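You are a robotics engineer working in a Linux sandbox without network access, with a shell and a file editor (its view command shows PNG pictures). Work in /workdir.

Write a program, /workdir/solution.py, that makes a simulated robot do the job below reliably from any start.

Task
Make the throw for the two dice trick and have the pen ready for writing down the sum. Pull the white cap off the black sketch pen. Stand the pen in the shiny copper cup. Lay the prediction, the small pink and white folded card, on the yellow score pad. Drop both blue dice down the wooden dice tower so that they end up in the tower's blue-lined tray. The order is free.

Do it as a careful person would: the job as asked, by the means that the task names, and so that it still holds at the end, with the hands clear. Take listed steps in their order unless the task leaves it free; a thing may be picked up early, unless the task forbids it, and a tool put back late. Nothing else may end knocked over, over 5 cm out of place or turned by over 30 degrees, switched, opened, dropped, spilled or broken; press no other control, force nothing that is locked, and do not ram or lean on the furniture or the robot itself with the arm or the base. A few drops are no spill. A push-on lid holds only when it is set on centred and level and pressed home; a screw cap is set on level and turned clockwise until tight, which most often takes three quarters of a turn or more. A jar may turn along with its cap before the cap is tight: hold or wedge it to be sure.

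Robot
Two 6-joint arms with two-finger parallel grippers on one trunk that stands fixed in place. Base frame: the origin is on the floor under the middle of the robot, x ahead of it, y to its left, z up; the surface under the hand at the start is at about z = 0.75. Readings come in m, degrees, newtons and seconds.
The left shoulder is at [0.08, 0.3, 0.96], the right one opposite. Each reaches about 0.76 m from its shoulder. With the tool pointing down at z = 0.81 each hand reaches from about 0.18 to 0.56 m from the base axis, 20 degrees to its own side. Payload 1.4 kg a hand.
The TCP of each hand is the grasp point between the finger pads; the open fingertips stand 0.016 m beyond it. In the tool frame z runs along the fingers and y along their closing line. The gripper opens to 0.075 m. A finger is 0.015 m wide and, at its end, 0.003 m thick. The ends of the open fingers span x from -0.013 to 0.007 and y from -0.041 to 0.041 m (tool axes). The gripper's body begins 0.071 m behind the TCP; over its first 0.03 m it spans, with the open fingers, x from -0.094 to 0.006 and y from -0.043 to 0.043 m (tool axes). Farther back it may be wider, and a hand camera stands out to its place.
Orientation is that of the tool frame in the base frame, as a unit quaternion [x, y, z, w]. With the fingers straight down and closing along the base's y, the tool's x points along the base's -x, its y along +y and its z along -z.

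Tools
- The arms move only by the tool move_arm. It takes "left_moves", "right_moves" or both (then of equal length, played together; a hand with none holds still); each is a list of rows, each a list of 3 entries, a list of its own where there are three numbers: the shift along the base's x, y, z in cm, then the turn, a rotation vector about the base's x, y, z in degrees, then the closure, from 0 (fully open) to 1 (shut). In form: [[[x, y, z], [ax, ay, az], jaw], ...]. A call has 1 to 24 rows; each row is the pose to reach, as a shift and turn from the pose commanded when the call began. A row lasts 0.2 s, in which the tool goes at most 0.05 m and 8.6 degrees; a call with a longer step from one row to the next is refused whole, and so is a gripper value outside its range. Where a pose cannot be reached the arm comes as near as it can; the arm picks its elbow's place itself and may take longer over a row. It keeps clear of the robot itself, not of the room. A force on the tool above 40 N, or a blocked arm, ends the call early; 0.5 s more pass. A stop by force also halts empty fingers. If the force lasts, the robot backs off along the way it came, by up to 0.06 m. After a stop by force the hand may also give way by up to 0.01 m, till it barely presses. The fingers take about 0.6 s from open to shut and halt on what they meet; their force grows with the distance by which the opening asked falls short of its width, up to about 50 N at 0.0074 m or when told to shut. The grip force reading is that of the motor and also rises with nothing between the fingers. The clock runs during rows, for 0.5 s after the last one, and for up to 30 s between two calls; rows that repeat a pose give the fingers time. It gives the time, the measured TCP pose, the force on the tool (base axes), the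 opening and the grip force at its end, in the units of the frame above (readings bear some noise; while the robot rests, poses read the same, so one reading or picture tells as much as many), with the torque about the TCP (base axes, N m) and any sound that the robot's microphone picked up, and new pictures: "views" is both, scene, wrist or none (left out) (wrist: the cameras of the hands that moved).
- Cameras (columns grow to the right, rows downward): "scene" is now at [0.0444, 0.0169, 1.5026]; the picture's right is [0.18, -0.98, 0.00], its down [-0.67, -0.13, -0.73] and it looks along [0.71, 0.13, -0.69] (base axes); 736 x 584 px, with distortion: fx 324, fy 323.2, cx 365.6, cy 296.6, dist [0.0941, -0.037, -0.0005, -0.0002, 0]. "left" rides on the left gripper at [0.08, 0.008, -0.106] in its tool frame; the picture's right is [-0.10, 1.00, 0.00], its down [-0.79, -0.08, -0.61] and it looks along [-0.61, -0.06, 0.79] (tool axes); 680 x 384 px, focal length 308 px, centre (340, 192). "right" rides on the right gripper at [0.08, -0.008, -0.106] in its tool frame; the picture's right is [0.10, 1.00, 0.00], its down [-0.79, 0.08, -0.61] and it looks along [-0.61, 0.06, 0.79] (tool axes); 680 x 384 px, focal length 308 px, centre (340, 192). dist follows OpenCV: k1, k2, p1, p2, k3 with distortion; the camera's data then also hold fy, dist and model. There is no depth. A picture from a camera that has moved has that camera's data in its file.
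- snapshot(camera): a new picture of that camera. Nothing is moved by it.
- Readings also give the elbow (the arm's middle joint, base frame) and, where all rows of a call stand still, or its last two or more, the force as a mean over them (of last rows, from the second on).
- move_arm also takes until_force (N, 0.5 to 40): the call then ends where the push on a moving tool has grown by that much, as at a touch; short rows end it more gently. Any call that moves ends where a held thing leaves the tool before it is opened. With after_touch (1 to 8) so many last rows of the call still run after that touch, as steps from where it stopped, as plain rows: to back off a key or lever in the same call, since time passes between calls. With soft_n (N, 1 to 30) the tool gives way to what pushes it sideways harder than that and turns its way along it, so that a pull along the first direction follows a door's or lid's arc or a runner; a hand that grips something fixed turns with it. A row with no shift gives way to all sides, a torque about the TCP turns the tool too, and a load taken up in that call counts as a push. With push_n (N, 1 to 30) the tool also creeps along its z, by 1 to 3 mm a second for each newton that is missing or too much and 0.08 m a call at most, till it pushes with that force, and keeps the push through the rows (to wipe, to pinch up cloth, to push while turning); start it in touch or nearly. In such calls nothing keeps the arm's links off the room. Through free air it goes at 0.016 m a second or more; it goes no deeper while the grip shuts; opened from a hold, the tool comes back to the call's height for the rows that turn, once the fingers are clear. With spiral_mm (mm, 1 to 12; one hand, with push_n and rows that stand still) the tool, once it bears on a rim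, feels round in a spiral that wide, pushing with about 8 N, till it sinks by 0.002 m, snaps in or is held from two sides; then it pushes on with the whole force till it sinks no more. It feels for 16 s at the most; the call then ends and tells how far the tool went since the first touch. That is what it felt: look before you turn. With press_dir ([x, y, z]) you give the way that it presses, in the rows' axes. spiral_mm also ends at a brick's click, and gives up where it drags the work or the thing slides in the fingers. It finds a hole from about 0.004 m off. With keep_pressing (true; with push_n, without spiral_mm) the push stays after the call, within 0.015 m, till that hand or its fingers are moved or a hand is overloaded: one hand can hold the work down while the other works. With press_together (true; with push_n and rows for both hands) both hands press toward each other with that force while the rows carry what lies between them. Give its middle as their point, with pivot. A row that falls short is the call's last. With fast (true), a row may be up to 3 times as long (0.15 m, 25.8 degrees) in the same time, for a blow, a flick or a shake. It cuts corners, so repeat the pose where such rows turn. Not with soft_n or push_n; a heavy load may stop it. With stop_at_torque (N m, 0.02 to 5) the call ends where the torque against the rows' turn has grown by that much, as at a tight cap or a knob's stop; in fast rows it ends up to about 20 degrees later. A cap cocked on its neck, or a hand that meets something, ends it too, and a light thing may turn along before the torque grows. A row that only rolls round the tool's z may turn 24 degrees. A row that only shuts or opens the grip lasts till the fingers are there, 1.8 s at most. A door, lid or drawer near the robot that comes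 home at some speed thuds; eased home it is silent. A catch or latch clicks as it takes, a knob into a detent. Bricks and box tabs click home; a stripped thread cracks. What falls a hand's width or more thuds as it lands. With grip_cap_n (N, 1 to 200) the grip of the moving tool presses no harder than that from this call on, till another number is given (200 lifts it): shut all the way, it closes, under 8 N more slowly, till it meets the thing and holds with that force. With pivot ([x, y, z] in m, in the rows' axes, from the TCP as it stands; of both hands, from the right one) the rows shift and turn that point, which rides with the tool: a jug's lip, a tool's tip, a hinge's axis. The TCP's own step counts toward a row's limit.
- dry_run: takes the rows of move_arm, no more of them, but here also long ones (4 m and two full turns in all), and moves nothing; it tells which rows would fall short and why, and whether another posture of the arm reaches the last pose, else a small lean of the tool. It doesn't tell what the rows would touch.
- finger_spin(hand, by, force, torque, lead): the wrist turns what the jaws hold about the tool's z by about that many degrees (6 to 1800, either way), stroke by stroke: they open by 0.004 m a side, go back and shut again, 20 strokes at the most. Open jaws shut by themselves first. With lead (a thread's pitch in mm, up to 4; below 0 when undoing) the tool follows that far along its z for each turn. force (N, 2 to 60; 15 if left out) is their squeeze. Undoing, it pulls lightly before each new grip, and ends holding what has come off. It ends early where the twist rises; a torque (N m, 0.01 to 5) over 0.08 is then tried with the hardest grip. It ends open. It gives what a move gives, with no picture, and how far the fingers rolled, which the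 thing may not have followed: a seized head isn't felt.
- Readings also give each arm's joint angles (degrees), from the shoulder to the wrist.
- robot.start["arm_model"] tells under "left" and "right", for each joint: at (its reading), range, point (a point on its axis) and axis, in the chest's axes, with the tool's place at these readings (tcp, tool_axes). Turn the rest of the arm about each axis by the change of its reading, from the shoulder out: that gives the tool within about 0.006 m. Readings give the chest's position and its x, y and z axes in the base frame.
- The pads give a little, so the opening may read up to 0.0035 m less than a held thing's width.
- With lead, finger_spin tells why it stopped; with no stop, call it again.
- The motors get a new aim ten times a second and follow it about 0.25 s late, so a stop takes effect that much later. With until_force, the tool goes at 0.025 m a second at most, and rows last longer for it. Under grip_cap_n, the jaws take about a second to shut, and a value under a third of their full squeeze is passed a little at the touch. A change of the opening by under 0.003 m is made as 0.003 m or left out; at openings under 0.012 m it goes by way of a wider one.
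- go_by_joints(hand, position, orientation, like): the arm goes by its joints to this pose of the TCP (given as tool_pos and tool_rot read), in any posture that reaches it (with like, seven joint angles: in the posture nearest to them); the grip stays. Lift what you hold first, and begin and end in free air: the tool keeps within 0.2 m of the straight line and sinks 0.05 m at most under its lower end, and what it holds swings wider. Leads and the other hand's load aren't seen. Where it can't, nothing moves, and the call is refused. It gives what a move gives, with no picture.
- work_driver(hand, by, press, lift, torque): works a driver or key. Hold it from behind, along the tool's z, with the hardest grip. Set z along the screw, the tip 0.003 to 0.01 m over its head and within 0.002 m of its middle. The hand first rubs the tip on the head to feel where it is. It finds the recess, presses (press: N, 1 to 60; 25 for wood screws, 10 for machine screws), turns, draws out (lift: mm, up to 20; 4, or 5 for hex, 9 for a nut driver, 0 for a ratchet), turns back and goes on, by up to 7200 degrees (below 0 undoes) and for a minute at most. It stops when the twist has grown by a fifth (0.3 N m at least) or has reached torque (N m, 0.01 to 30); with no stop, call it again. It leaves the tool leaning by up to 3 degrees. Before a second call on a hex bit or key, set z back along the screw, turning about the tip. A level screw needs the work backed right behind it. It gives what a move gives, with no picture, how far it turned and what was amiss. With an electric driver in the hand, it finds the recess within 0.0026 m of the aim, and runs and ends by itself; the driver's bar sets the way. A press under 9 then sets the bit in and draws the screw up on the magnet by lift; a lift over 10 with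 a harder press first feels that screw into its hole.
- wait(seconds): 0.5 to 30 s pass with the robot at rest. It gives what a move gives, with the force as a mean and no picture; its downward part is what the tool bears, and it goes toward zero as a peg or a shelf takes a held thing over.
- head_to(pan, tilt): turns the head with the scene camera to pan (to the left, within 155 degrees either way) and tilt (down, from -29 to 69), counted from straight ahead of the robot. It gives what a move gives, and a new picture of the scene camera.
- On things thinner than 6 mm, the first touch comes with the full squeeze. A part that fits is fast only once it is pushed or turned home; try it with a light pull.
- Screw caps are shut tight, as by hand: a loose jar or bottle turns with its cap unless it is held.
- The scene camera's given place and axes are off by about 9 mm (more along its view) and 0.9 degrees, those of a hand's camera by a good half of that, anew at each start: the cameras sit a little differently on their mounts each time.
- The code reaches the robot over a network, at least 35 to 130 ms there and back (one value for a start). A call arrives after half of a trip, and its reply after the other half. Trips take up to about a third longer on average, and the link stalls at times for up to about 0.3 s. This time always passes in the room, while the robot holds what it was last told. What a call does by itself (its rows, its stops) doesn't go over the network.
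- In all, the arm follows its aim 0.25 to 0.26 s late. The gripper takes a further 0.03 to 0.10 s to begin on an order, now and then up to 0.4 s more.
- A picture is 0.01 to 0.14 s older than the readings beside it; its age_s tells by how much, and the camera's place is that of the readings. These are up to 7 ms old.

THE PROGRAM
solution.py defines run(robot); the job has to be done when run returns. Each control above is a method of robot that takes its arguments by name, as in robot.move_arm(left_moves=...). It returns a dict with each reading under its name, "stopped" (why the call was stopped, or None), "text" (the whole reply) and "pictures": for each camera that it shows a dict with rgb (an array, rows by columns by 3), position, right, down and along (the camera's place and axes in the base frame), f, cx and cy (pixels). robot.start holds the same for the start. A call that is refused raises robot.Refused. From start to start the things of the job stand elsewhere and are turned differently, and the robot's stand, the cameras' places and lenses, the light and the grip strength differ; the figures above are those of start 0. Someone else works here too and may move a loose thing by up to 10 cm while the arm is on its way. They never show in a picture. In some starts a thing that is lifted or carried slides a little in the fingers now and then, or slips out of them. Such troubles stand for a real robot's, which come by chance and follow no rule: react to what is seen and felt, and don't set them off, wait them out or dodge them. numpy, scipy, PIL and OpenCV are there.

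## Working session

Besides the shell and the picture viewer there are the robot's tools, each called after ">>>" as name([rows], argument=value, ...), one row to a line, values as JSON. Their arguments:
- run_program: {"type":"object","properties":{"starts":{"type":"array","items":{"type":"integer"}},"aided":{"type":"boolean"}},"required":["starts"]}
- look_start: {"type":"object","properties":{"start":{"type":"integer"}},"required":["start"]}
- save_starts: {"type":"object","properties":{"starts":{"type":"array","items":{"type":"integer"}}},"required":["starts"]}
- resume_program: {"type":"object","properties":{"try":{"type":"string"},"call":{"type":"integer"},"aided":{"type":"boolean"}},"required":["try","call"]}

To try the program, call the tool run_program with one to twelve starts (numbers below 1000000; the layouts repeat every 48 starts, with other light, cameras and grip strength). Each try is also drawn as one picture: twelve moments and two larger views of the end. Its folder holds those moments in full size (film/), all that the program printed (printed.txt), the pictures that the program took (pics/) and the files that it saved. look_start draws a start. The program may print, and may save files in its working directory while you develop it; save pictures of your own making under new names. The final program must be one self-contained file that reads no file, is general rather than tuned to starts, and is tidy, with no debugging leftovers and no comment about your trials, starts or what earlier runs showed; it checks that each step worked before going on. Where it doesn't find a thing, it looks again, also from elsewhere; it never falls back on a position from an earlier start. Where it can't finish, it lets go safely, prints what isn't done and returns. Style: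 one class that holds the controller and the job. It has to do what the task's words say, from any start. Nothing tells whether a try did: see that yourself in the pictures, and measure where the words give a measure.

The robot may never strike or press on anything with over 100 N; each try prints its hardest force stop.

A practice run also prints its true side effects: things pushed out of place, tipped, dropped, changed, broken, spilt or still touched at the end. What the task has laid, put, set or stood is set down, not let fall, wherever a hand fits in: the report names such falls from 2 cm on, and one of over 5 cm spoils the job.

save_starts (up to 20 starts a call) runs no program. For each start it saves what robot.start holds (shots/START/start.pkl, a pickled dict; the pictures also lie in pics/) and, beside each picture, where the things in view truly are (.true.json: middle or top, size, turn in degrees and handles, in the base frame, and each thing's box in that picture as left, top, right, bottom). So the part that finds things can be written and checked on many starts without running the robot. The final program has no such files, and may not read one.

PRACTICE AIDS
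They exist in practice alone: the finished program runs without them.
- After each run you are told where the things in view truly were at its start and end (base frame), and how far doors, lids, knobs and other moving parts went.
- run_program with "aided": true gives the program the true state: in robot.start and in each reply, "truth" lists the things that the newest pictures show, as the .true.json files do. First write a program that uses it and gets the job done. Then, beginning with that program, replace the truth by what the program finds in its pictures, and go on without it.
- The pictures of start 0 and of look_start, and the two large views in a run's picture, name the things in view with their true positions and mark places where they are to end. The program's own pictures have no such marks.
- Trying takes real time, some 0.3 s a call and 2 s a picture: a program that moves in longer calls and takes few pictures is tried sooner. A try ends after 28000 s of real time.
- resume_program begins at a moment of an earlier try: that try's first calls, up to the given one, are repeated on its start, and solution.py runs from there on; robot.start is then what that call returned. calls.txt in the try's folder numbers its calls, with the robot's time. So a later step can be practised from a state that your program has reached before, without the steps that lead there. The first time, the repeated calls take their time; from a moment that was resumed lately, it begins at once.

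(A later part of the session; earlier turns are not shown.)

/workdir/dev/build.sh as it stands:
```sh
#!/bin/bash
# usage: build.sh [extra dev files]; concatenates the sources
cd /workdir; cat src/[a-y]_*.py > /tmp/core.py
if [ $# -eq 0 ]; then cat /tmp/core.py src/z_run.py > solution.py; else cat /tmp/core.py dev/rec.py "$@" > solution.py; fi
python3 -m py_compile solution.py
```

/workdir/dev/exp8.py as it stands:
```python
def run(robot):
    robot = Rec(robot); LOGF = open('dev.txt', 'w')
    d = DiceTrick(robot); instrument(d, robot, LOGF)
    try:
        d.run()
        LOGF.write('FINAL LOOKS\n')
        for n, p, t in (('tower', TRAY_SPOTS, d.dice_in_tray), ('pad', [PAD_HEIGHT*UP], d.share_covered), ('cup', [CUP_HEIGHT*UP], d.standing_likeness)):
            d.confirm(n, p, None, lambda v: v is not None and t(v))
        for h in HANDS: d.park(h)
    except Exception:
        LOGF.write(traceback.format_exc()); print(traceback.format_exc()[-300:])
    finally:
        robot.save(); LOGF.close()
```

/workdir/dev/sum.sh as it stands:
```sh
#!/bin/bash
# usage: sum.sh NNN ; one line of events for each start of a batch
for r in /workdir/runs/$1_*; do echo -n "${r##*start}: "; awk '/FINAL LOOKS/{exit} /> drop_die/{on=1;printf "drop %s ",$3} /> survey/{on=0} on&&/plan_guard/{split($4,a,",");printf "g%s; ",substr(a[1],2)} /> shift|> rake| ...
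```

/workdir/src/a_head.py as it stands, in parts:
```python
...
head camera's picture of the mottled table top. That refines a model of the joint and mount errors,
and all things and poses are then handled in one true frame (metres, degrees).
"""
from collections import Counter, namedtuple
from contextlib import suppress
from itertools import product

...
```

View /workdir/view/a.png

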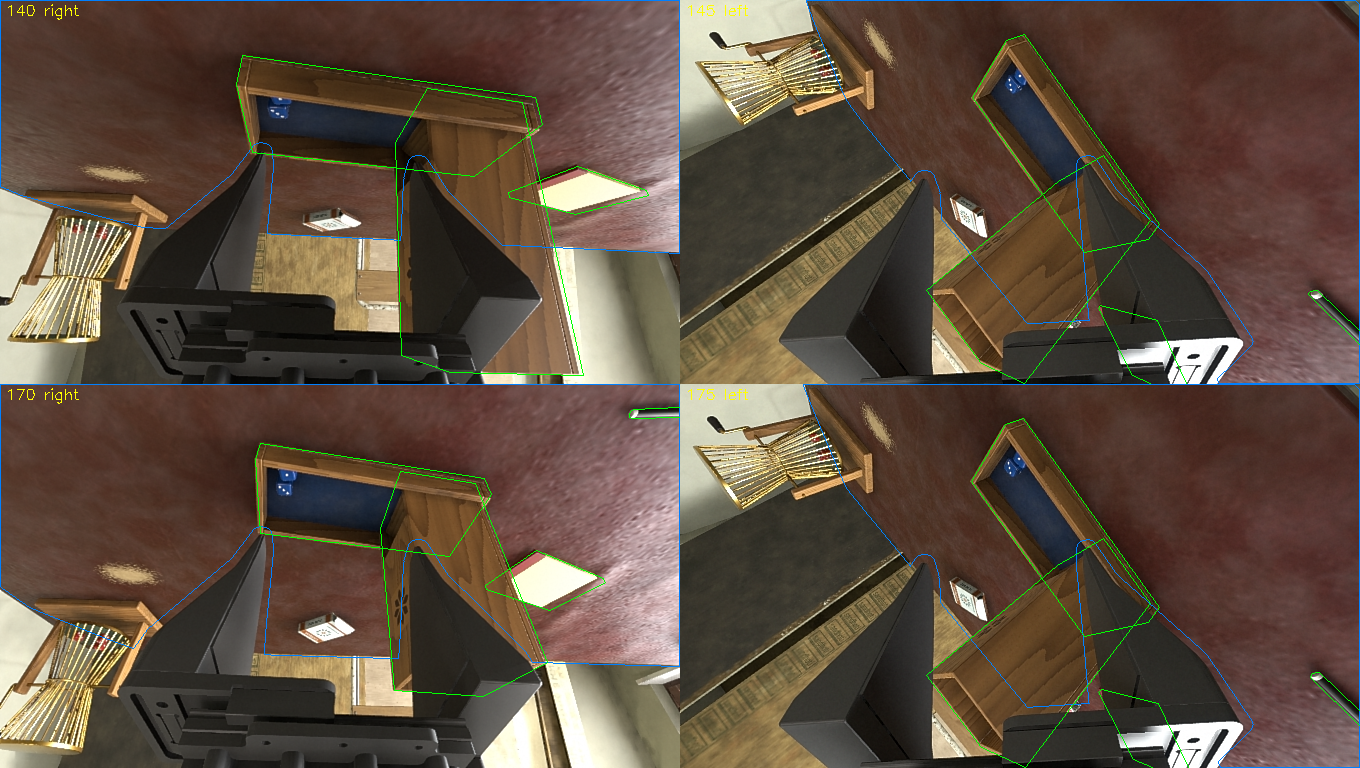

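```bash
cd /workdir; cat dev/t_count.py; cat dev/load.py | head -40; grep -h "dice_in_tray" runs/054_start24032/dev.txt | cut -c1-150
```

```text
exec(open('/workdir/dev/v.py').read().split("if __name__")[0])
_f=find;Q=[]
def find(*a):
    r=_f(*a);Q.append(max([round(float(q),2) for q,_ in r],default=0));return r
DICE=(1,2,3);ims=[]
for arg in sys.argv[1:]:
    run,cs=arg.split(':');L,V=RUN(run)
    class R: start=L[0][2]
    d=DiceTrick(R); d.work_area=map_range(np.array([.35,0]))<.57
    for c in map(int,cs.split(',')):
        w=VIEW(L,V,c); d.places=dict(w['places'] if 'tower' in w['places'] else V[-1]['places']);Q.clear()
        print(run,c,w['cam'],d.count_dice(w),Q)
        ctr=project(w,placed(d.places['tower'],LINING.mean(axis=0)))
        ims+= [crop(bgr(w),ctr,220,160),crop(cv2.cvtColor((colour(w,'spotted')*255).astype(np.uint8),8),ctr,220,160)]
montage(ims,'view/a.png',6)
import sys;sys.path.insert(0,'/workdir/dev')
from util import *
import glob as _g
exec(''.join(open(f).read() for f in sorted(_g.glob('/workdir/src/[a-y]_*.py'))))
def LOG(run): return pickle.load(open(f'/workdir/runs/{run}/log.pkl','rb'))
RUNS=['013_start0','012_start2','012_start3','013_start5','013_start7','013_start9','013_start11','013_start13']
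def DATA(run):
    L=LOG(run);V=pickle.load(open(f'/workdir/runs/{run}/views.pkl','rb'));s=int(run.split('start')[1])
    pic=[r for n,k,r in L if n=='head_to'][0]['pictures']['scene']
    head=make_view(pic,2);head.update(V['head']);head['rgb']=undist(pic,2.0);out=[]
    for v in V['views']:
        r=L[v['call']][2];p=r['pictures'][v['hand']];w=make_view(p);w.update(at=v['at'],axes=v['axes'],rgb=p['rgb'],tag=v['tag'],hand=v['hand'])
        paint(w['valid'],{**w,'at':v['mount'][0],'axes':v['mount'][1]},finger_solids(r[v['hand']+'_width']),0,4);out.append(w)
    return s,head,out
def undist(picture,zoom):
    lens=np.array([[picture["f"],0,picture["cx"]],[0,picture.get("fy",picture["f"]),picture["cy"]],[0,0,1]]);rgb=picture['rgb']
    maps=cv2.initUndistortRectifyMap(lens,np.array(picture.get("dist",[0.0]*5),float),None,np.diag([zoom,zoom,1.0])@lens,(int(rgb.shape[1]*zoom),int(rgb.shape[0]*zoom)),cv2.CV_32FC1)
    return cv2.remap(rgb,*maps,cv2.INTER_LINEAR)
def bgr(v): return np.ascontiguousarray(v['rgb'][...,::-1])
def wire(im,v,pts,col=(0,255,0),k=1):
    u=project(v,pts)*k
    for i in range(8):
        for b in(1,2,4):
            if not i&b: cv2.line(im,tuple(u[i].round().astype(int).tolist()),tuple(u[i|b].round().astype(int).tolist()),col,1)
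def crop(im,c,w,h=None):
    h=h or w;c=np.round(c).astype(int);im=cv2.copyMakeBorder(im,h,h,w,w,cv2.BORDER_CONSTANT);x=int(np.clip(c[0]+w-w//2,0,im.shape[1]-w));y=int(np.clip(c[1]+h-h//2,0,im.shape[0]-h));return im[y:y+h,x:x+w].copy()
 dice_in_tray view137 -> [[0.541, -0.371, 0.75]]  #137 0.5s
 dice_in_tray view140 -> [[0.543, -0.369, 0.75]]  #140 0.2s
 dice_in_tray view145 -> [[0.544, -0.369, 0.75]]  #145 0.4s
 dice_in_tray view167 -> [[0.54, -0.371, 0.75]]  #167 0.4s
 dice_in_tray view170 -> [[0.539, -0.369, 0.75]]  #170 0.4s
 dice_in_tray view175 -> [[0.542, -0.369, 0.75]]  #175 0.4s
 dice_in_tray view197 -> [[0.539, -0.371, 0.75]]  #197 0.5s
 dice_in_tray view200 -> [[0.541, -0.369, 0.75]]  #200 0.2s
 dice_in_tray view205 -> [[0.544, -0.371, 0.75]]  #205 0.3s
 dice_in_tray view227 -> [[0.658, -0.39, 0.75]]  #227 0.2s
 dice_in_tray view230 -> [[0.655, -0.386, 0.75]]  #230 0.1s
 dice_in_tray view235 -> [[0.661, -0.39, 0.75]]  #235 0.2s
 dice_in_tray view247 -> [[0.658, -0.389, 0.75]]  #247 0.3s
 dice_in_tray view250 -> [[0.657, -0.388, 0.75],[0.663, -0.388, 0.75]]  #250 0.4s
 dice_in_tray view281 -> [[0.659, -0.39, 0.75]]  #281 0.4s
 dice_in_tray view284 -> [[0.66, -0.387, 0.75]]  #284 0.3s
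 dice_in_tray view289 -> [[0.663, -0.391, 0.75]]  #289 0.4s
 dice_in_tray view348 -> [[0.658, -0.389, 0.75]]  #348 0.6s
 dice_in_tray view351 -> [[0.659, -0.389, 0.75],[0.665, -0.388, 0.75]]  #351 0.5s
 dice_in_tray view355 -> [[0.657, -0.387, 0.75]]  #355 0.3s
```

```bash
cd /workdir; ls runs | tail -30; ls runs/053_start*/film | head -20; grep -h "TROUBLE" runs/0[3-5]*/dev.txt | sed 's/#.*//' | sort | uniq -c | sort -rn | head -40; cat shots/1/pics/*scene*.true.json 2>/dev/null | head -60; ls shots/1
```

```text
049_start19220
049_start19221
049_start19222
049_start19224
049_start19227
049_start19228
049_start19229
049_start19230
050_start35
050_start36
050_start37
050_start38
050_start39
050_start40
050_start41
050_start42
050_start43
050_start44
053_start24001
053_start24023
053_start24031
053_start24038
054_start24011
054_start24021
054_start24029
054_start24032
054_start24044
054_start24049
054_start24071
054_start24079
runs/053_start24001/film:
00_0s.png
01_55s.png
02_95s.png
03_107s.png
04_148s.png
05_173s.png
06_224s.png
07_235s.png
08_265s.png
09_284s.png
10_293s.png
11_316s.png

runs/053_start24023/film:
00_0s.png
01_55s.png
02_92s.png
03_104s.png
04_146s.png
     28 TROUBLE no hand reaches the first die 
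     11 TROUBLE the first die is nowhere to be seen 
      8 TROUBLE the card is not where it was seen 
      8 TROUBLE the barrel has been moved 
      7 TROUBLE the left arm was stopped: injected slip 
      7 TROUBLE the card has been moved 
      7 TROUBLE no hand can take the card 
      4 TROUBLE the left hand missed the cap 
      3 TROUBLE the first die has been moved 
      3 TROUBLE no hand reaches the second die 
      2 TROUBLE the left hand missed the barrel 
      2 TROUBLE the cup is nowhere to be seen 
      1 TROUBLE the second die is not where it was seen 
      1 TROUBLE the right arm was stopped: stopped in row 1 (right hand): the force on the tool changed by as much as was asked; the commanded pose now lies on the row's line, as far along as the tool got 
      1 TROUBLE the right arm was stopped: injected slip 
      1 TROUBLE the left hand can't get to the pad 
      1 TROUBLE the left hand can't get to the cup 
      1 TROUBLE the left arm can't reach 
      1 TROUBLE the first die has slipped out of the left hand 
      1 TROUBLE the cup has moved 
      1 TROUBLE the card is nowhere to be seen 
      1 TROUBLE the cap hasn't come off in the hand 
      1 TROUBLE the barrel is not where it was seen 
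      1 TROUBLE the barrel has slipped out of the right hand 
{"time_s": 0.0, "things": [{"name": "black sketch pen", "centre": [0.395, 0.044, 0.755], "size": [0.008, 0.008, 0.128], "yaw": -85.0, "tilt": 90, "foot_top_z": [0.75, 0.759], "box": [347, 424, 390, 428]}, {"name": "copper cup", "top": [0.523, 0.268, 0.754], "size": [0.033, 0.033], "yaw": 41.0}, {"name": "folded card", "centre": [0.425, 0.218, 0.75], "size": [0.044, 0.029, 0.001], "yaw": -178.0, "tilt": 0, "foot_top_z": [0.75, 0.751], "box": [290, 402, 305, 420]}, {"name": "score pad", "centre": [0.648, 0.022, 0.754], "size": [0.105, 0.148, 0.008], "yaw": -123.0, "tilt": 0, "foot_top_z": [0.75, 0.758], "box": [349, 324, 403, 371]}, {"name": "blue die", "centre": [0.395, -0.07, 0.759], "size": [0.018, 0.018, 0.018], "yaw": 75.0, "tilt": 0, "foot_top_z": [0.75, 0.768], "box": [406, 423, 415, 434]}, {"name": "dice tower", "centre": [0.677, -0.336, 0.865], "size": [0.112, 0.27, 0.23], "yaw": 23.0, "tilt": 0, "foot_top_z": [0.75, 0.98], "box": [444, 281, 529, 373]}, {"name": "blue die", "centre": [0.715, -0.148, 0.759], "size": [0.018, 0.018, 0.018], "yaw": -17.0, "tilt": 0, "foot_top_z": [0.75, 0.768], "box": [426, 327, 433, 335]}, {"name": "folded card leaf", "centre": [0.425, 0.225, 0.764], "moves": "turns", "axis": [-1.0, -0.04, 0.0], "pivot": [0.447, 0.233, 0.751], "now": 0.3, "shut_open": [-50.0, 120.0], "box": [290, 398, 298, 419]}, {"name": "conjuring cup", "centre": [0.523, 0.268, 0.79], "size": [0.078, 0.076, 0.081], "yaw": 41.0, "tilt": 0, "foot_top_z": [0.75, 0.831], "box": [272, 348, 299, 384]}, {"name": "pen cap", "centre": [0.39, 0.101, 0.755], "size": [0.01, 0.01, 0.034], "yaw": -85.0, "tilt": 90, "foot_top_z": [0.75, 0.76], "box": [333, 424, 348, 429]}, {"name": "dice drawer", "centre": [0.479, 0.5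, 0.643], "handles": [[0.275, 0.5, 0.662]], "moves": "slides", "axis": [-1.0, 0.0, 0.0], "now": 0.0, "shut_open": [0.0, 0.3], "box": [150, 478, 199, 489]}, {"name": "white die", "centre": [0.585, 0.595, 0.758], "size": [0.016, 0.016, 0.016], "yaw": -40.0, "tilt": 0, "foot_top_z": [0.75, 0.766], "box": [180, 349, 190, 357]}, {"name": "paper drawer", "centre": [0.479, -0.6, 0.643], "handles": [[0.275, -0.6, 0.662]], "moves": "slides", "axis": [-1.0, 0.0, 0.0], "now": 0.0, "shut_open": [0.0, 0.3], "box": [621, 515, 632, 524]}, {"name": "white die", "centre": [0.55, 0.65, 0.758], "size": [0.016, 0.016, 0.016], "yaw": -78.0, "tilt": 0, "foot_top_z": [0.75, 0.766], "box": [157, 358, 165, 366]}, {"name": "dice tray", "centre": [0.395, 0.685, 0.769], "size": [0.24, 0.19, 0.038], "yaw": -88.0, "tilt": 0, "foot_top_z": [0.75, 0.788], "box": [19, 374, 178, 455]}, {"name": "white die", "centre": [0.615, 0.65, 0.758], "size": [0.016, 0.016, 0.016], "yaw": -110.0, "tilt": 0, "foot_top_z": [0.75, 0.766], "box": [168, 342, 177, 349]}]}pics
start.pkl
```

```bash
cd /workdir; cat runs/053_start24001/printed.txt | head; ls runs/053_start24001 runs/053_start24001/film; grep -n "slide_tower" runs/053_start24001/dev.txt | cut -c1-160
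```

```text
runs/053_start24001:
calls.txt
dev.txt
film
film.png
log.pkl
pics
printed.txt
solution.py
views.pkl
wall.pkl

runs/053_start24001/film:
00_0s.png
01_55s.png
02_95s.png
03_107s.png
04_148s.png
05_173s.png
06_224s.png
07_235s.png
08_265s.png
09_284s.png
10_293s.png
11_316s.png
129:  > slide_tower [8] #18
167:  > slide_tower [[0,[657, -341, 748]h22]] #50
319:  > slide_tower [8] #80
357:  > slide_tower [[0,[650, -341, 747]h20]] #112
```

View /workdir/runs/054_start24032/film.png

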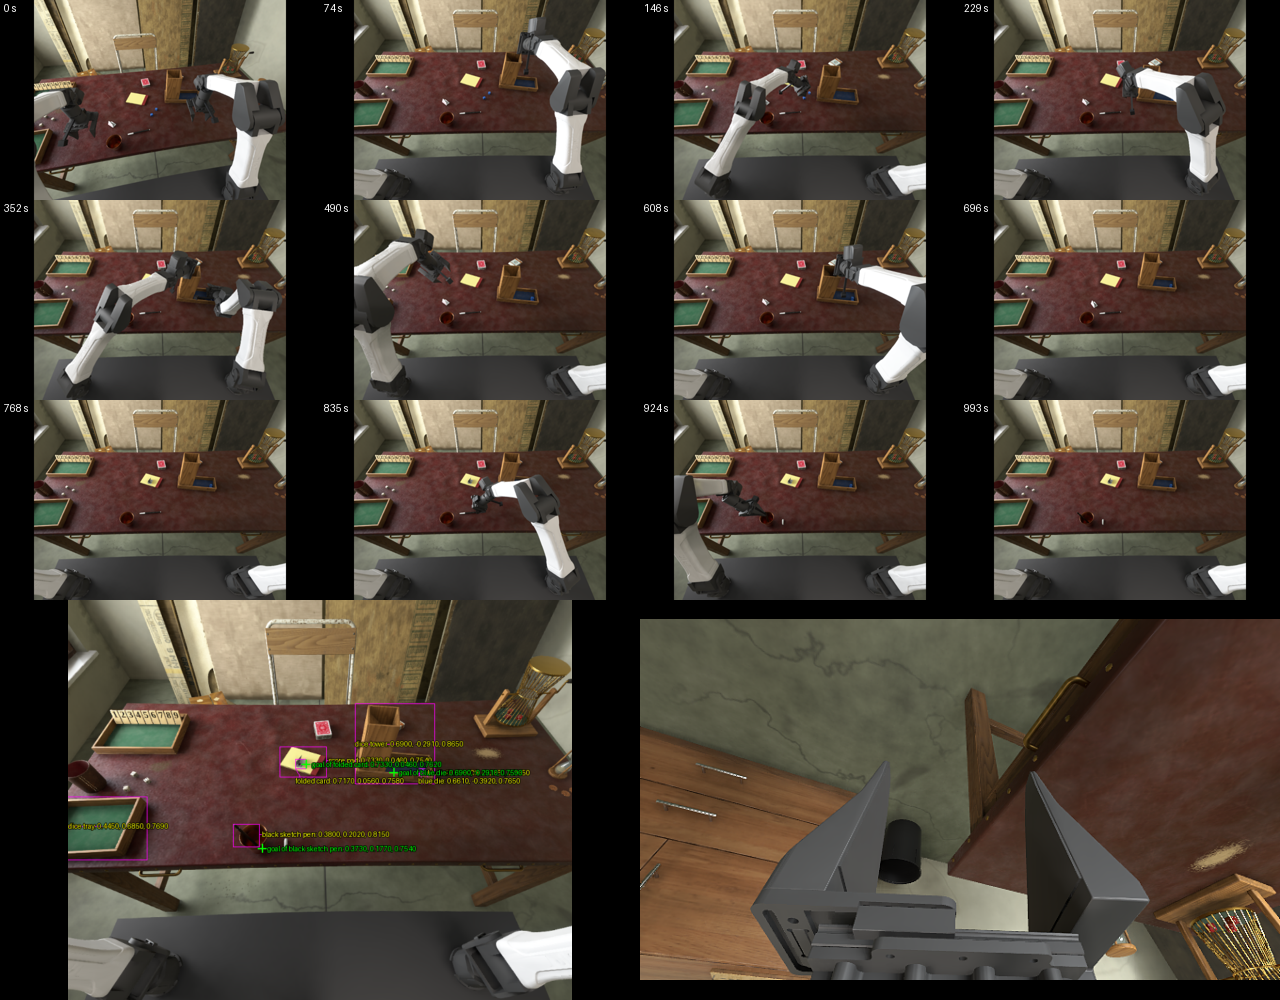

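```bash
cd /workdir; python3 - <<'E'
p='src/a_head.py';s=open(p).read()
a='''and all things and poses are then handled in one true frame (metres, degrees).
"""'''
b='''and all things and poses are then handled in one true frame (metres, degrees).

The job is a loop: survey the table, check each part of the job in the pictures, and work on the first open one.
A tower from which a lively die could jump out of reach is slid nearer for the throw, and put back afterwards.
"""'''
assert a in s;open(p,'w').write(s.replace(a,b))
E
dev/build.sh dev/exp8.py
```

```text
(no output)
```

>>> run_program(starts=[28802,28808,28825,28838,28839,28841,28806,28815])

```text
start 28802: the program ran to its end; ended at 689 s after 240 calls; force stops 0; side effects: none; picture: runs/055_start28802/film.png
truly, at the start (base frame, m): black sketch pen middle [0.395, 0.044, 0.755], turned -85.0 degrees; copper cup top [0.347, 0.203, 0.754], turned 158.0 degrees; folded card middle [0.425, 0.267, 0.75], turned -114.0 degrees; score pad middle [0.587, 0.186, 0.754], turned 137.0 degrees; blue die middle [0.475, -0.095, 0.759], turned 178.0 degrees; dice tower middle [0.617, -0.331, 0.865], turned 26.0 degrees; blue die middle [0.597, -0.015, 0.759], turned 23.0 degrees; folded card leaf middle [0.419, 0.27, 0.764], turned to 0.3 degrees (shut -50.0, open 120.0); conjuring cup middle [0.347, 0.203, 0.79], turned 158.0 degrees; pen cap middle [0.39, 0.101, 0.755], turned -85.0 degrees; dice drawer middle [0.479, 0.5, 0.643], slid to 0.0 (shut 0.0, open 0.3); white die middle [0.585, 0.595, 0.758], turned -40.0 degrees; dice tray middle [0.395, 0.685, 0.769], turned -88.0 degrees; white die middle [0.615, 0.65, 0.758], turned -110.0 degrees
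truly, at the end (base frame, m): black sketch pen middle [0.346, 0.206, 0.818], turned -139.0 degrees; copper cup top [0.347, 0.203, 0.754], turned 158.0 degrees; folded card middle [0.58, 0.201, 0.758], turned 64.0 degrees; score pad middle [0.587, 0.186, 0.754], turned 137.0 degrees; blue die middle [0.666, -0.409, 0.765], turned -153.0 degrees; dice tower middle [0.603, -0.334, 0.865], turned 24.0 degrees; blue die middle [0.643, -0.421, 0.765], turned -70.0 degrees; dice tray middle [0.395, 0.685, 0.769], turned -88.0 degrees; conjuring cup middle [0.347, 0.203, 0.79], turned 158.0 degrees; white die middle [0.55, 0.65, 0.758], turned -78.0 degrees; dice drawer middle [0.479, 0.5, 0.643], slid to 0.0 (shut 0.0, open 0.3)
truly, parts that move: folded card leaf turns from -50 (shut) to 120 (open) degrees: 0.3 at the start, -0.5 to 4.6 on the way, 0.5 at the end; dice drawer slides from 0 (shut) to 300 (open) mm: 0 at the start, 0 to 0 on the way, 0 at the end; card box tongue turns from 0 (shut) to 95 (open) degrees: -7 at the start, -7 to -7 on the way, -7 at the end; card box flap turns from 0 (shut) to 90 (open) degrees: 37 at the start, 37 to 37 on the way, 37 at the end; paper drawer slides from 0 (shut) to 300 (open) mm: 0 at the start, 0 to 0 on the way, 0 at the end; card box right tab turns from 90 (shut) to 95 (open) degrees: 80 at the start, 80 to 80 on the way, 80 at the end; number nine tile turns from 0 (shut) to 118 (open) degrees: -0 at the start, -0 to -0 on the way, -0 at the end; number eight tile turns from 0 (shut) to 118 (open) degrees: -0 at the start, -0 to -0 on the way, -0 at the end
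Done: both dice down the tower, into its tray
Done: the tower in its place
Done: the card on the pad
Done: the cap off the pen and the pen in the cup

start 28808: the program ran to its end; ended at 665 s after 237 calls; force stops 0; side effects: none; picture: runs/055_start28808/film.png
truly, at the start (base frame, m): black sketch pen middle [0.395, 0.094, 0.755], turned -85.0 degrees; copper cup top [0.367, 0.293, 0.754], turned 163.0 degrees; folded card middle [0.511, 0.355, 0.75], turned -120.0 degrees; score pad middle [0.644, 0.109, 0.754], turned 100.0 degrees; blue die middle [0.519, -0.091, 0.759], turned -17.0 degrees; dice tower middle [0.672, -0.285, 0.865], turned -179.0 degrees; blue die middle [0.565, -0.002, 0.759], turned -133.0 degrees; conjuring cup middle [0.367, 0.293, 0.79], turned 163.0 degrees; folded card leaf middle [0.505, 0.358, 0.764], turned to 0.3 degrees (shut -50.0, open 120.0); pen cap middle [0.39, 0.151, 0.755], turned -85.0 degrees; paper drawer middle [0.479, -0.55, 0.643], slid to 0.0 (shut 0.0, open 0.3); dice drawer middle [0.479, 0.55, 0.643], slid to 0.0 (shut 0.0, open 0.3); white die middle [0.585, 0.645, 0.758], turned -40.0 degrees
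truly, at the end (base frame, m): black sketch pen middle [0.371, 0.318, 0.815], turned -95.0 degrees; copper cup top [0.367, 0.293, 0.754], turned 163.0 degrees; folded card middle [0.652, 0.105, 0.758], turned 128.0 degrees; score pad middle [0.644, 0.109, 0.754], turned 100.0 degrees; blue die middle [0.692, -0.225, 0.765], turned -20.0 degrees; dice tower middle [0.66, -0.279, 0.865], turned -179.0 degrees; blue die middle [0.67, -0.197, 0.765], turned -170.0 degrees; dice tray middle [0.395, 0.735, 0.769], turned -88.0 degrees; conjuring cup middle [0.367, 0.293, 0.79], turned 163.0 degrees; dice drawer middle [0.479, 0.55, 0.643], slid to 0.0 (shut 0.0, open 0.3); paper drawer middle [0.479, -0.55, 0.643], slid to 0.0 (shut 0.0, open 0.3)
truly, parts that move: folded card leaf turns from -50 (shut) to 120 (open) degrees: 0.3 at the start, -0.2 to 4.3 on the way, -0.2 at the end; paper drawer slides from 0 (shut) to 300 (open) mm: 0 at the start, 0 to 0 on the way, 0 at the end; dice drawer slides from 0 (shut) to 300 (open) mm: 0 at the start, 0 to 0 on the way, 0 at the end; card box tongue turns from 0 (shut) to 95 (open) degrees: -7 at the start, -7 to -7 on the way, -7 at the end; card box flap turns from 0 (shut) to 90 (open) degrees: 37 at the start, 37 to 37 on the way, 37 at the end; number nine tile turns from 0 (shut) to 118 (open) degrees: -0 at the start, -0 to -0 on the way, -0 at the end; number eight tile turns from 0 (shut) to 118 (open) degrees: -0 at the start, -0 to -0 on the way, -0 at the end; number seven tile turns from 0 (shut) to 118 (open) degrees: -0 at the start, -0 to -0 on the way, -0 at the end
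Done: both dice down the tower, into its tray
Done: the tower in its place
Done: the card on the pad
Done: the cap off the pen and the pen in the cup

start 28825: the program ran to its end; ended at 756 s after 264 calls; force stops 0; side effects: none; picture: runs/055_start28825/film.png
truly, at the start (base frame, m): black sketch pen middle [0.395, 0.044, 0.755], turned -85.0 degrees; copper cup top [0.488, 0.069, 0.754], turned 10.0 degrees; folded card middle [0.498, 0.251, 0.75], turned 175.0 degrees; score pad middle [0.701, 0.105, 0.754], turned -168.0 degrees; blue die middle [0.414, -0.044, 0.759], turned 164.0 degrees; dice tower middle [0.638, -0.293, 0.865], turned 6.0 degrees; blue die middle [0.633, -0.106, 0.759], turned -141.0 degrees; folded card leaf middle [0.498, 0.258, 0.764], turned to 0.3 degrees (shut -50.0, open 120.0); pen cap middle [0.39, 0.101, 0.755], turned -85.0 degrees; conjuring cup middle [0.488, 0.069, 0.79], turned 10.0 degrees; dice drawer middle [0.479, 0.5, 0.643], slid to 0.0 (shut 0.0, open 0.3); white die middle [0.585, 0.595, 0.758], turned -40.0 degrees; white die middle [0.55, 0.65, 0.758], turned -78.0 degrees; dice tray middle [0.395, 0.685, 0.769], turned -88.0 degrees; white die middle [0.615, 0.65, 0.758], turned -110.0 degrees
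truly, at the end (base frame, m): black sketch pen middle [0.488, 0.071, 0.818], turned -140.0 degrees; folded card middle [0.7, 0.105, 0.758], turned 146.0 degrees; score pad middle [0.701, 0.105, 0.754], turned -168.0 degrees; blue die middle [0.654, -0.403, 0.765], turned -71.0 degrees; dice tower middle [0.631, -0.288, 0.865], turned 6.0 degrees; blue die middle [0.676, -0.391, 0.765], turned 89.0 degrees; dice tray middle [0.395, 0.685, 0.769], turned -88.0 degrees
truly, parts that move: folded card leaf turns from -50 (shut) to 120 (open) degrees: 0.3 at the start, 0.3 to 5.8 on the way, 0.7 at the end; dice drawer slides from 0 (shut) to 300 (open) mm: 0 at the start, 0 to 0 on the way, 0 at the end; card box tongue turns from 0 (shut) to 95 (open) degrees: -7 at the start, -7 to -7 on the way, -7 at the end; card box flap turns from 0 (shut) to 90 (open) degrees: 37 at the start, 37 to 37 on the way, 37 at the end; paper drawer slides from 0 (shut) to 300 (open) mm: 0 at the start, 0 to 0 on the way, 0 at the end; card box right tab turns from 90 (shut) to 95 (open) degrees: 80 at the start, 80 to 80 on the way, 80 at the end; number nine tile turns from 0 (shut) to 118 (open) degrees: -0 at the start, -0 to -0 on the way, -0 at the end; number eight tile turns from 0 (shut) to 118 (open) degrees: -0 at the start, -0 to -0 on the way, -0 at the end
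Done: both dice down the tower, into its tray
Done: the tower in its place
Done: the card on the pad
Done: the cap off the pen and the pen in the cup

start 28838: the program ran to its end; ended at 672 s after 238 calls; force stops 0; side effects: none; picture: runs/055_start28838/film.png
truly, at the start (base frame, m): black sketch pen middle [0.395, 0.044, 0.755], turned -85.0 degrees; copper cup top [0.457, 0.301, 0.754], turned 172.0 degrees; folded card middle [0.445, 0.164, 0.75], turned -114.0 degrees; score pad middle [0.559, 0.046, 0.754], turned -8.0 degrees; blue die middle [0.439, -0.026, 0.759], turned -73.0 degrees; dice tower middle [0.653, -0.367, 0.865], turned 165.0 degrees; blue die middle [0.658, -0.109, 0.759], turned 166.0 degrees; conjuring cup middle [0.457, 0.301, 0.79], turned 172.0 degrees; folded card leaf middle [0.438, 0.167, 0.764], turned to 0.3 degrees (shut -50.0, open 120.0); pen cap middle [0.39, 0.101, 0.755], turned -85.0 degrees; dice drawer middle [0.479, 0.5, 0.643], slid to 0.0 (shut 0.0, open 0.3); white die middle [0.585, 0.595, 0.758], turned -40.0 degrees; dice tray middle [0.395, 0.685, 0.769], turned -88.0 degrees; white die middle [0.615, 0.65, 0.758], turned -110.0 degrees
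truly, at the end (base frame, m): black sketch pen middle [0.444, 0.28, 0.815], turned -102.0 degrees; copper cup top [0.457, 0.301, 0.754], turned 172.0 degrees; folded card middle [0.547, 0.033, 0.758], turned 103.0 degrees; score pad middle [0.559, 0.046, 0.754], turned -8.0 degrees; blue die middle [0.662, -0.3, 0.765], turned -109.0 degrees; dice tower middle [0.64, -0.357, 0.865], turned 165.0 degrees; blue die middle [0.628, -0.287, 0.765], turned -164.0 degrees; dice tray middle [0.395, 0.685, 0.769], turned -88.0 degrees; conjuring cup middle [0.457, 0.301, 0.79], turned 172.0 degrees; white die middle [0.55, 0.65, 0.758], turned -78.0 degrees; dice drawer middle [0.479, 0.5, 0.643], slid to 0.0 (shut 0.0, open 0.3); paper drawer middle [0.479, -0.6, 0.643], slid to 0.0 (shut 0.0, open 0.3)
truly, parts that move: folded card leaf turns from -50 (shut) to 120 (open) degrees: 0.3 at the start, 0.3 to 4.3 on the way, 0.7 at the end; dice drawer slides from 0 (shut) to 300 (open) mm: 0 at the start, 0 to 0 on the way, 0 at the end; card box tongue turns from 0 (shut) to 95 (open) degrees: -7 at the start, -7 to -7 on the way, -7 at the end; card box flap turns from 0 (shut) to 90 (open) degrees: 37 at the start, 37 to 37 on the way, 37 at the end; card box right tab turns from 90 (shut) to 95 (open) degrees: 80 at the start, 80 to 80 on the way, 80 at the end; paper drawer slides from 0 (shut) to 300 (open) mm: 0 at the start, 0 to 0 on the way, 0 at the end; number nine tile turns from 0 (shut) to 118 (open) degrees: -0 at the start, -0 to -0 on the way, -0 at the end; number eight tile turns from 0 (shut) to 118 (open) degrees: -0 at the start, -0 to -0 on the way, -0 at the end
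Done: both dice down the tower, into its tray
Done: the tower in its place
Done: the card on the pad
Done: the cap off the pen and the pen in the cup

start 28839: the program ran to its end; ended at 791 s after 277 calls; force stops 0; side effects: none; picture: runs/055_start28839/film.png
truly, at the start (base frame, m): black sketch pen middle [0.395, 0.094, 0.755], turned -85.0 degrees; folded card middle [0.455, 0.111, 0.75], turned -135.0 degrees; score pad middle [0.67, 0.206, 0.754], turned 155.0 degrees; blue die middle [0.427, -0.077, 0.759], turned 60.0 degrees; dice tower middle [0.69, -0.258, 0.865], turned 19.0 degrees; blue die middle [0.71, -0.072, 0.759], turned -163.0 degrees; conjuring cup middle [0.44, 0.25, 0.79], turned -147.0 degrees; pen cap middle [0.39, 0.151, 0.755], turned -85.0 degrees; folded card leaf middle [0.45, 0.116, 0.764], turned to 0.3 degrees (shut -50.0, open 120.0); dice drawer middle [0.479, 0.55, 0.643], slid to 0.0 (shut 0.0, open 0.3); paper drawer middle [0.479, -0.55, 0.643], slid to 0.0 (shut 0.0, open 0.3); white die middle [0.585, 0.645, 0.758], turned -40.0 degrees
truly, at the end (base frame, m): black sketch pen middle [0.441, 0.254, 0.818], turned 101.0 degrees; copper cup top [0.44, 0.25, 0.754], turned -147.0 degrees; folded card middle [0.67, 0.208, 0.758], turned 161.0 degrees; score pad middle [0.67, 0.206, 0.754], turned 155.0 degrees; blue die middle [0.728, -0.356, 0.765], turned -52.0 degrees; dice tower middle [0.686, -0.253, 0.865], turned 18.0 degrees; blue die middle [0.659, -0.258, 0.765], turned -177.0 degrees; dice tray middle [0.395, 0.735, 0.769], turned -88.0 degrees; conjuring cup middle [0.44, 0.25, 0.79], turned -147.0 degrees; paper drawer middle [0.479, -0.55, 0.643], slid to 0.0 (shut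 0.0, open 0.3); dice drawer middle [0.479, 0.55, 0.643], slid to 0.0 (shut 0.0, open 0.3)
truly, parts that move: folded card leaf turns from -50 (shut) to 120 (open) degrees: 0.3 at the start, -1.6 to 4.4 on the way, 0.8 at the end; dice drawer slides from 0 (shut) to 300 (open) mm: 0 at the start, 0 to 0 on the way, 0 at the end; paper drawer slides from 0 (shut) to 300 (open) mm: 0 at the start, 0 to 0 on the way, 0 at the end; card box tongue turns from 0 (shut) to 95 (open) degrees: -7 at the start, -7 to -7 on the way, -7 at the end; card box flap turns from 0 (shut) to 90 (open) degrees: 37 at the start, 37 to 37 on the way, 37 at the end; number nine tile turns from 0 (shut) to 118 (open) degrees: -0 at the start, -0 to -0 on the way, -0 at the end; number eight tile turns from 0 (shut) to 118 (open) degrees: -0 at the start, -0 to -0 on the way, -0 at the end; number seven tile turns from 0 (shut) to 118 (open) degrees: -0 at the start, -0 to -0 on the way, -0 at the end
Setback: the left hand missed the card
Done: both dice down the tower, into its tray
Done: the tower in its place
Done: the card on the pad
Done: the cap off the pen and the pen in the cup

start 28841: the program ran to its end; ended at 1130 s after 402 calls; force stops 0; side effects: none; picture: runs/055_start28841/film.png
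truly, at the start (base frame, m): black sketch pen middle [0.395, 0.044, 0.755], turned -85.0 degrees; copper cup top [0.307, 0.188, 0.754], turned 171.0 degrees; folded card middle [0.503, 0.219, 0.75], turned -61.0 degrees; score pad middle [0.663, 0.146, 0.754], turned 68.0 degrees; blue die middle [0.4, -0.147, 0.759], turned 169.0 degrees; dice tower middle [0.631, -0.338, 0.865], turned 46.0 degrees; blue die middle [0.557, -0.028, 0.759], turned 174.0 degrees; conjuring cup middle [0.307, 0.188, 0.79], turned 171.0 degrees; folded card leaf middle [0.497, 0.216, 0.764], turned to 0.3 degrees (shut -50.0, open 120.0); pen cap middle [0.39, 0.101, 0.755], turned -85.0 degrees; dice drawer middle [0.479, 0.5, 0.643], slid to 0.0 (shut 0.0, open 0.3); white die middle [0.585, 0.595, 0.758], turned -40.0 degrees; dice tray middle [0.395, 0.685, 0.769], turned -88.0 degrees; white die middle [0.615, 0.65, 0.758], turned -110.0 degrees
truly, at the end (base frame, m): black sketch pen middle [0.308, 0.191, 0.818], turned -140.0 degrees; copper cup top [0.307, 0.188, 0.754], turned 171.0 degrees; folded card middle [0.68, 0.154, 0.758], turned -14.0 degrees; score pad middle [0.663, 0.146, 0.754], turned 68.0 degrees; blue die middle [0.682, -0.438, 0.765], turned 7.0 degrees; dice tower middle [0.619, -0.348, 0.865], turned 42.0 degrees; dice tray middle [0.395, 0.685, 0.769], turned -88.0 degrees; conjuring cup middle [0.307, 0.188, 0.79], turned 171.0 degrees; white die middle [0.55, 0.65, 0.758], turned -78.0 degrees; dice drawer middle [0.479, 0.5, 0.643], slid to 0.0 (shut 0.0, open 0.3)
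truly, parts that move: folded card leaf turns from -50 (shut) to 120 (open) degrees: 0.3 at the start, -9 to 5 on the way, 1.2 at the end; dice drawer slides from 0 (shut) to 300 (open) mm: 0 at the start, 0 to 0 on the way, 0 at the end; card box tongue turns from 0 (shut) to 95 (open) degrees: -7 at the start, -7 to -7 on the way, -7 at the end; card box flap turns from 0 (shut) to 90 (open) degrees: 37 at the start, 37 to 37 on the way, 37 at the end; paper drawer slides from 0 (shut) to 300 (open) mm: 0 at the start, 0 to 0 on the way, 0 at the end; number nine tile turns from 0 (shut) to 118 (open) degrees: -0 at the start, -0 to -0 on the way, -0 at the end; card box right tab turns from 90 (shut) to 95 (open) degrees: 80 at the start, 80 to 80 on the way, 80 at the end
Setback: the first die is nowhere to be seen
Setback: the card is not where it was seen
Setback: the pad has moved
Setback: the first die is nowhere to be seen
NOT done: both dice down the tower, into its tray
Done: the tower in its place
Done: the card on the pad
Done: the cap off the pen and the pen in the cup

start 28806: the program ran to its end; ended at 538 s after 184 calls; force stops 0; side effects: none; picture: runs/055_start28806/film.png
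truly, at the start (base frame, m): black sketch pen middle [0.345, 0.094, 0.755], turned -85.0 degrees; copper cup top [0.372, 0.309, 0.754], turned 179.0 degrees; folded card middle [0.454, 0.382, 0.75], turned -36.0 degrees; score pad middle [0.616, 0.179, 0.754], turned -93.0 degrees; blue die middle [0.366, -0.062, 0.759], turned -11.0 degrees; dice tower middle [0.602, -0.287, 0.865], turned 19.0 degrees; blue die middle [0.499, 0.021, 0.759], turned 2.0 degrees; conjuring cup middle [0.372, 0.309, 0.79], turned 179.0 degrees; folded card leaf middle [0.45, 0.376, 0.764], turned to 0.3 degrees (shut -50.0, open 120.0); pen cap middle [0.34, 0.151, 0.755], turned -85.0 degrees; dice drawer middle [0.429, 0.55, 0.643], slid to 0.0 (shut 0.0, open 0.3); white die middle [0.535, 0.645, 0.758], turned -40.0 degrees; card box tongue middle [0.794, -0.236, 0.769], turned to -7.0 degrees (shut 0.0, open 95.0); card box flap middle [0.793, -0.235, 0.758], turned to 37.0 degrees (shut 0.0, open 90.0); card box middle [0.824, -0.277, 0.76], turned -144.0 degrees
truly, at the end (base frame, m): black sketch pen middle [0.384, 0.331, 0.815], turned -119.0 degrees; copper cup top [0.372, 0.309, 0.754], turned 179.0 degrees; folded card middle [0.61, 0.191, 0.758], turned -2.0 degrees; score pad middle [0.616, 0.179, 0.754], turned -93.0 degrees; blue die middle [0.634, -0.338, 0.765], turned 107.0 degrees; dice tower middle [0.602, -0.287, 0.865], turned 19.0 degrees; blue die middle [0.617, -0.317, 0.765], turned 146.0 degrees; dice tray middle [0.345, 0.735, 0.769], turned -88.0 degrees; conjuring cup middle [0.372, 0.309, 0.79], turned 179.0 degrees; paper drawer middle [0.429, -0.55, 0.643], slid to 0.0 (shut 0.0, open 0.3); dice drawer middle [0.429, 0.55, 0.643], slid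 to 0.0 (shut 0.0, open 0.3); white die middle [0.5, 0.7, 0.758], turned -78.0 degrees; coin middle [0.46, -0.8, 0.751], turned -90.0 degrees; coin middle [0.485, -0.772, 0.751], turned -10.0 degrees; white die middle [0.535, 0.645, 0.758], turned -40.0 degrees
truly, parts that move: folded card leaf turns from -50 (shut) to 120 (open) degrees: 0.3 at the start, 0.3 to 3.2 on the way, 0.6 at the end; dice drawer slides from 0 (shut) to 300 (open) mm: 0 at the start, 0 to 0 on the way, 0 at the end; card box tongue turns from 0 (shut) to 95 (open) degrees: -7 at the start, -7 to -7 on the way, -7 at the end; card box flap turns from 0 (shut) to 90 (open) degrees: 37 at the start, 37 to 37 on the way, 37 at the end; paper drawer slides from 0 (shut) to 300 (open) mm: 0 at the start, 0 to 0 on the way, 0 at the end; dice cage turns from 0 (shut) to 180 (open) degrees: 0 at the start, 0 to 0 on the way, 0 at the end
Done: both dice down the tower, into its tray
Done: the tower in its place
Done: the card on the pad
Done: the cap off the pen and the pen in the cup

start 28815: the program ran to its end; ended at 611 s after 216 calls; force stops 0; side effects: none; picture: runs/055_start28815/film.png
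truly, at the start (base frame, m): black sketch pen middle [0.345, 0.144, 0.755], turned -85.0 degrees; folded card middle [0.471, 0.293, 0.75], turned 10.0 degrees; score pad middle [0.56, 0.19, 0.754], turned 168.0 degrees; blue die middle [0.408, 0.068, 0.759], turned 110.0 degrees; dice tower middle [0.629, -0.072, 0.865], turned -9.0 degrees; blue die middle [0.515, 0.074, 0.759], turned -120.0 degrees; conjuring cup middle [0.306, 0.332, 0.79], turned 46.0 degrees; folded card leaf middle [0.472, 0.286, 0.764], turned to 0.3 degrees (shut -50.0, open 120.0); pen cap middle [0.34, 0.201, 0.755], turned -85.0 degrees; paper drawer middle [0.429, -0.5, 0.643], slid to 0.0 (shut 0.0, open 0.3); dice drawer middle [0.429, 0.6, 0.643], slid to 0.0 (shut 0.0, open 0.3); card box right tab middle [0.774, -0.206, 0.76], turned to 80.0 degrees (shut 90.0, open 95.0); card box tongue middle [0.794, -0.186, 0.769], turned to -7.0 degrees (shut 0.0, open 95.0)
truly, at the end (base frame, m): black sketch pen middle [0.306, 0.334, 0.818], turned 121.0 degrees; copper cup top [0.306, 0.332, 0.754], turned 46.0 degrees; folded card middle [0.557, 0.208, 0.758], turned 83.0 degrees; score pad middle [0.56, 0.19, 0.754], turned 168.0 degrees; blue die middle [0.603, -0.096, 0.765], turned 84.0 degrees; dice tower middle [0.629, -0.072, 0.865], turned -9.0 degrees; conjuring cup middle [0.306, 0.332, 0.79], turned 46.0 degrees; dice tray middle [0.345, 0.785, 0.769], turned -88.0 degrees; dice drawer middle [0.429, 0.6, 0.643], slid to 0.0 (shut 0.0, open 0.3); coin middle [0.46, -0.75, 0.751], turned -90.0 degrees; paper drawer middle [0.429, -0.5, 0.643], slid to 0.0 (shut 0.0, open 0.3); coin middle [0.485, -0.722, 0.751], turned -10.0 degrees; white die middle [0.5, 0.75, 0.758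], turned -78.0 degrees; coin middle [0.472, -0.782, 0.751], turned -50.0 degrees; white die middle [0.535, 0.695, 0.758], turned -40.0 degrees
truly, parts that move: folded card leaf turns from -50 (shut) to 120 (open) degrees: 0.3 at the start, -7.1 to 1.7 on the way, 0.3 at the end; paper drawer slides from 0 (shut) to 300 (open) mm: 0 at the start, 0 to 0 on the way, 0 at the end; dice drawer slides from 0 (shut) to 300 (open) mm: 0 at the start, 0 to 0 on the way, 0 at the end; card box right tab turns from 90 (shut) to 95 (open) degrees: 80 at the start, 80 to 80 on the way, 80 at the end; card box tongue turns from 0 (shut) to 95 (open) degrees: -7 at the start, -7 to -7 on the way, -7 at the end; card box flap turns from 0 (shut) to 90 (open) degrees: 37 at the start, 37 to 37 on the way, 37 at the end; dice cage turns from 0 (shut) to 180 (open) degrees: 0 at the start, 0 to 0 on the way, 0 at the end
Done: both dice down the tower, into its tray
Done: the tower in its place
Done: the card on the pad
Done: the cap off the pen and the pen in the cup
```

```bash
cd /workdir; dev/sum.sh 055; grep -n "dice_in_tray\|slide_tower\|drop_die\|plan_guard\|TROUBLE\|release\|locate.*die.*True" runs/055_start28841/dev.txt | cut -c1-150 | head -70
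```

```text
28802: slide_tower [548,; drop left g1.93; drop left g1.93; slide_tower [605,; | counts  | stand 1
28806: drop left g1.93; drop left g1.93; | counts  | stand 0.9167
28808: slide_tower [603,; drop right g4.197; drop right g3.888; slide_tower [660,; | counts  | stand 0.875
28815: drop left g1.93; drop left g1.93; | counts  | stand 1
28825: slide_tower [545,; drop left g1.958; shift first; drop left g1.978; slide_tower [633,; | counts  | stand 1
28838: slide_tower [519,; drop right g2.468; drop right g2.531; slide_tower [636,; | counts  | stand 0.274 0.8333
28839: slide_tower [592,; drop left g1.93; shift first; shift first; rake first; drop left g1.93; slide_tower [678,; TROUBLE the left hand missed the card #177; | counts  | stand 0.9866
28841: slide_tower [581,; drop left g1.93; drop left g1.93; slide_tower [641,; TROUBLE the first die is nowhere to be seen #162; TROUBLE the card is not where it was seen #186; TROUBLE the pad has moved #228; TROUBLE the first die is nowhere to be seen #268; | counts  | stand 1
7:  locate first die [view4] -> True [404, -142, 750]h1 q=0.84 #4 1.0s
8:  locate second die [view4] -> True [559, -20, 750]h13 q=0.81 #4 1.0s
23:  locate first die [view17] -> True [409, -137, 750]h2 q=0.84 #17 0.9s
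24:  locate second die [view17] -> True [563, -14, 750]h73 q=0.81 #17 0.9s
33:  > slide_tower [581, -265, 750]h-1 #18
58:  locate first die [view37] -> True [409, -137, 750]h1 q=0.84 #37 0.6s
59:  locate second die [view37] -> True [563, -14, 750]h73 q=0.81 #37 0.9s
68:   locate first die [view39,view40]  -> True [409, -137, 750]h-9 q=0.83 #40 0.7s
70:  plan_guard right -> [1.93,[618, -395, 817]h83t75]  #40 0.8s
72:  plan_guard left -> [inf,None]  #40 0.3s
79:   locate first die [view45,view46] -> True [410, -136, 750]h-6 q=0.87 #46 0.7s
83:   locate first die [view49,view50] -> True [410, -137, 750]h-15 q=0.84 #50 1.0s
88:  > drop_die left #54
99:   plan_guard right -> [1.93,[616, -400, 817]h83t75]  #64 0.8s
103:   > release left [570, -180, 989]h-43t75 #69
113:  locate first die [view77] -> True [563, -13, 750]h73 q=0.81 #77 0.8s
124:   locate first die [view80,view81]  -> True [566, -12, 750]h102 q=0.80 #81 0.7s
126:  plan_guard right -> [1.93,[618, -395, 817]h83t75]  #81 0.7s
128:  plan_guard left -> [inf,None]  #81 0.2s
134:   locate first die [view87,view88] -> True [563, -11, 750]h104 q=0.82 #88 1.0s
138:   locate first die [view91,view92] -> True [563, -13, 750]h109 q=0.85 #92 1.1s
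143:  > drop_die left #96
154:   plan_guard right -> [1.93,[617, -396, 817]h83t75]  #104 0.5s
158:   > release left [570, -176, 989]h-43t75 #109
172: dice_in_tray view117 -> [[0.586, -0.378, 0.75],[0.562, -0.377, 0.75]]  #117 0.9s
175:  > slide_tower [641, -326, 750]h44 #118
204: dice_in_tray view137 -> [[0.696, -0.428, 0.75]]  #137 0.4s
209: dice_in_tray view140 -> [[0.705, -0.406, 0.75]]  #140 0.4s
214: dice_in_tray view145 -> [[0.69, -0.415, 0.75]]  #145 0.4s
242:TROUBLE the first die is nowhere to be seen #162
252: dice_in_tray view167 -> [[0.698, -0.426, 0.75]]  #167 0.4s
257: dice_in_tray view170 -> [[0.707, -0.404, 0.75]]  #170 0.6s
262: dice_in_tray view175 -> [[0.717, -0.394, 0.75]]  #175 0.3s
279:TROUBLE the card is not where it was seen #186
290: dice_in_tray view192 -> [[0.698, -0.425, 0.75]]  #192 0.3s
295: dice_in_tray view195 -> [[0.708, -0.404, 0.75]]  #195 0.3s
300: dice_in_tray view200 -> [[0.717, -0.393, 0.75]]  #200 0.3s
330:TROUBLE the pad has moved #228
336:   > release left [496, 54, 774]h-90t42 #236
349: dice_in_tray view241 -> [[0.699, -0.425, 0.75]]  #241 0.4s
354: dice_in_tray view244 -> [[0.708, -0.404, 0.75]]  #244 0.4s
359: dice_in_tray view249 -> [[0.716, -0.395, 0.75]]  #249 0.3s
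390:TROUBLE the first die is nowhere to be seen #268
400: dice_in_tray view273 -> [[0.7, -0.424, 0.75]]  #273 0.4s
405: dice_in_tray view276 -> [[0.709, -0.403, 0.75]]  #276 0.3s
410: dice_in_tray view281 -> [[0.693, -0.415, 0.75]]  #281 0.3s
439:  > release left [670, 166, 783]h-15t42 #306
452: dice_in_tray view310 -> [[0.7, -0.424, 0.75]]  #310 0.4s
457: dice_in_tray view313 -> [[0.71, -0.403, 0.75]]  #313 0.3s
462: dice_in_tray view318 -> [[0.716, -0.394, 0.75]]  #318 0.3s
513:    > release left [474, 153, 768]h-100t52 #356
538:  > release left [304, 198, 859]h-140t35 0.096 #376
552: dice_in_tray view381 -> [[0.701, -0.425, 0.75]]  #381 0.3s
557: dice_in_tray view384 -> [[0.712, -0.405, 0.75]]  #384 0.3s
562: dice_in_tray view389 -> [[0.694, -0.415, 0.75]]  #389 0.4s
570: dice_in_tray view394 -> [[0.712, -0.405, 0.75]]  #394 0.4s
```

```bash
cd /workdir; python3 dev/v.py 055_start28841 117:-:tower:2 137:-:tower:2 140:- 145:- 170:- 175:-
```

```text
(no output)
```

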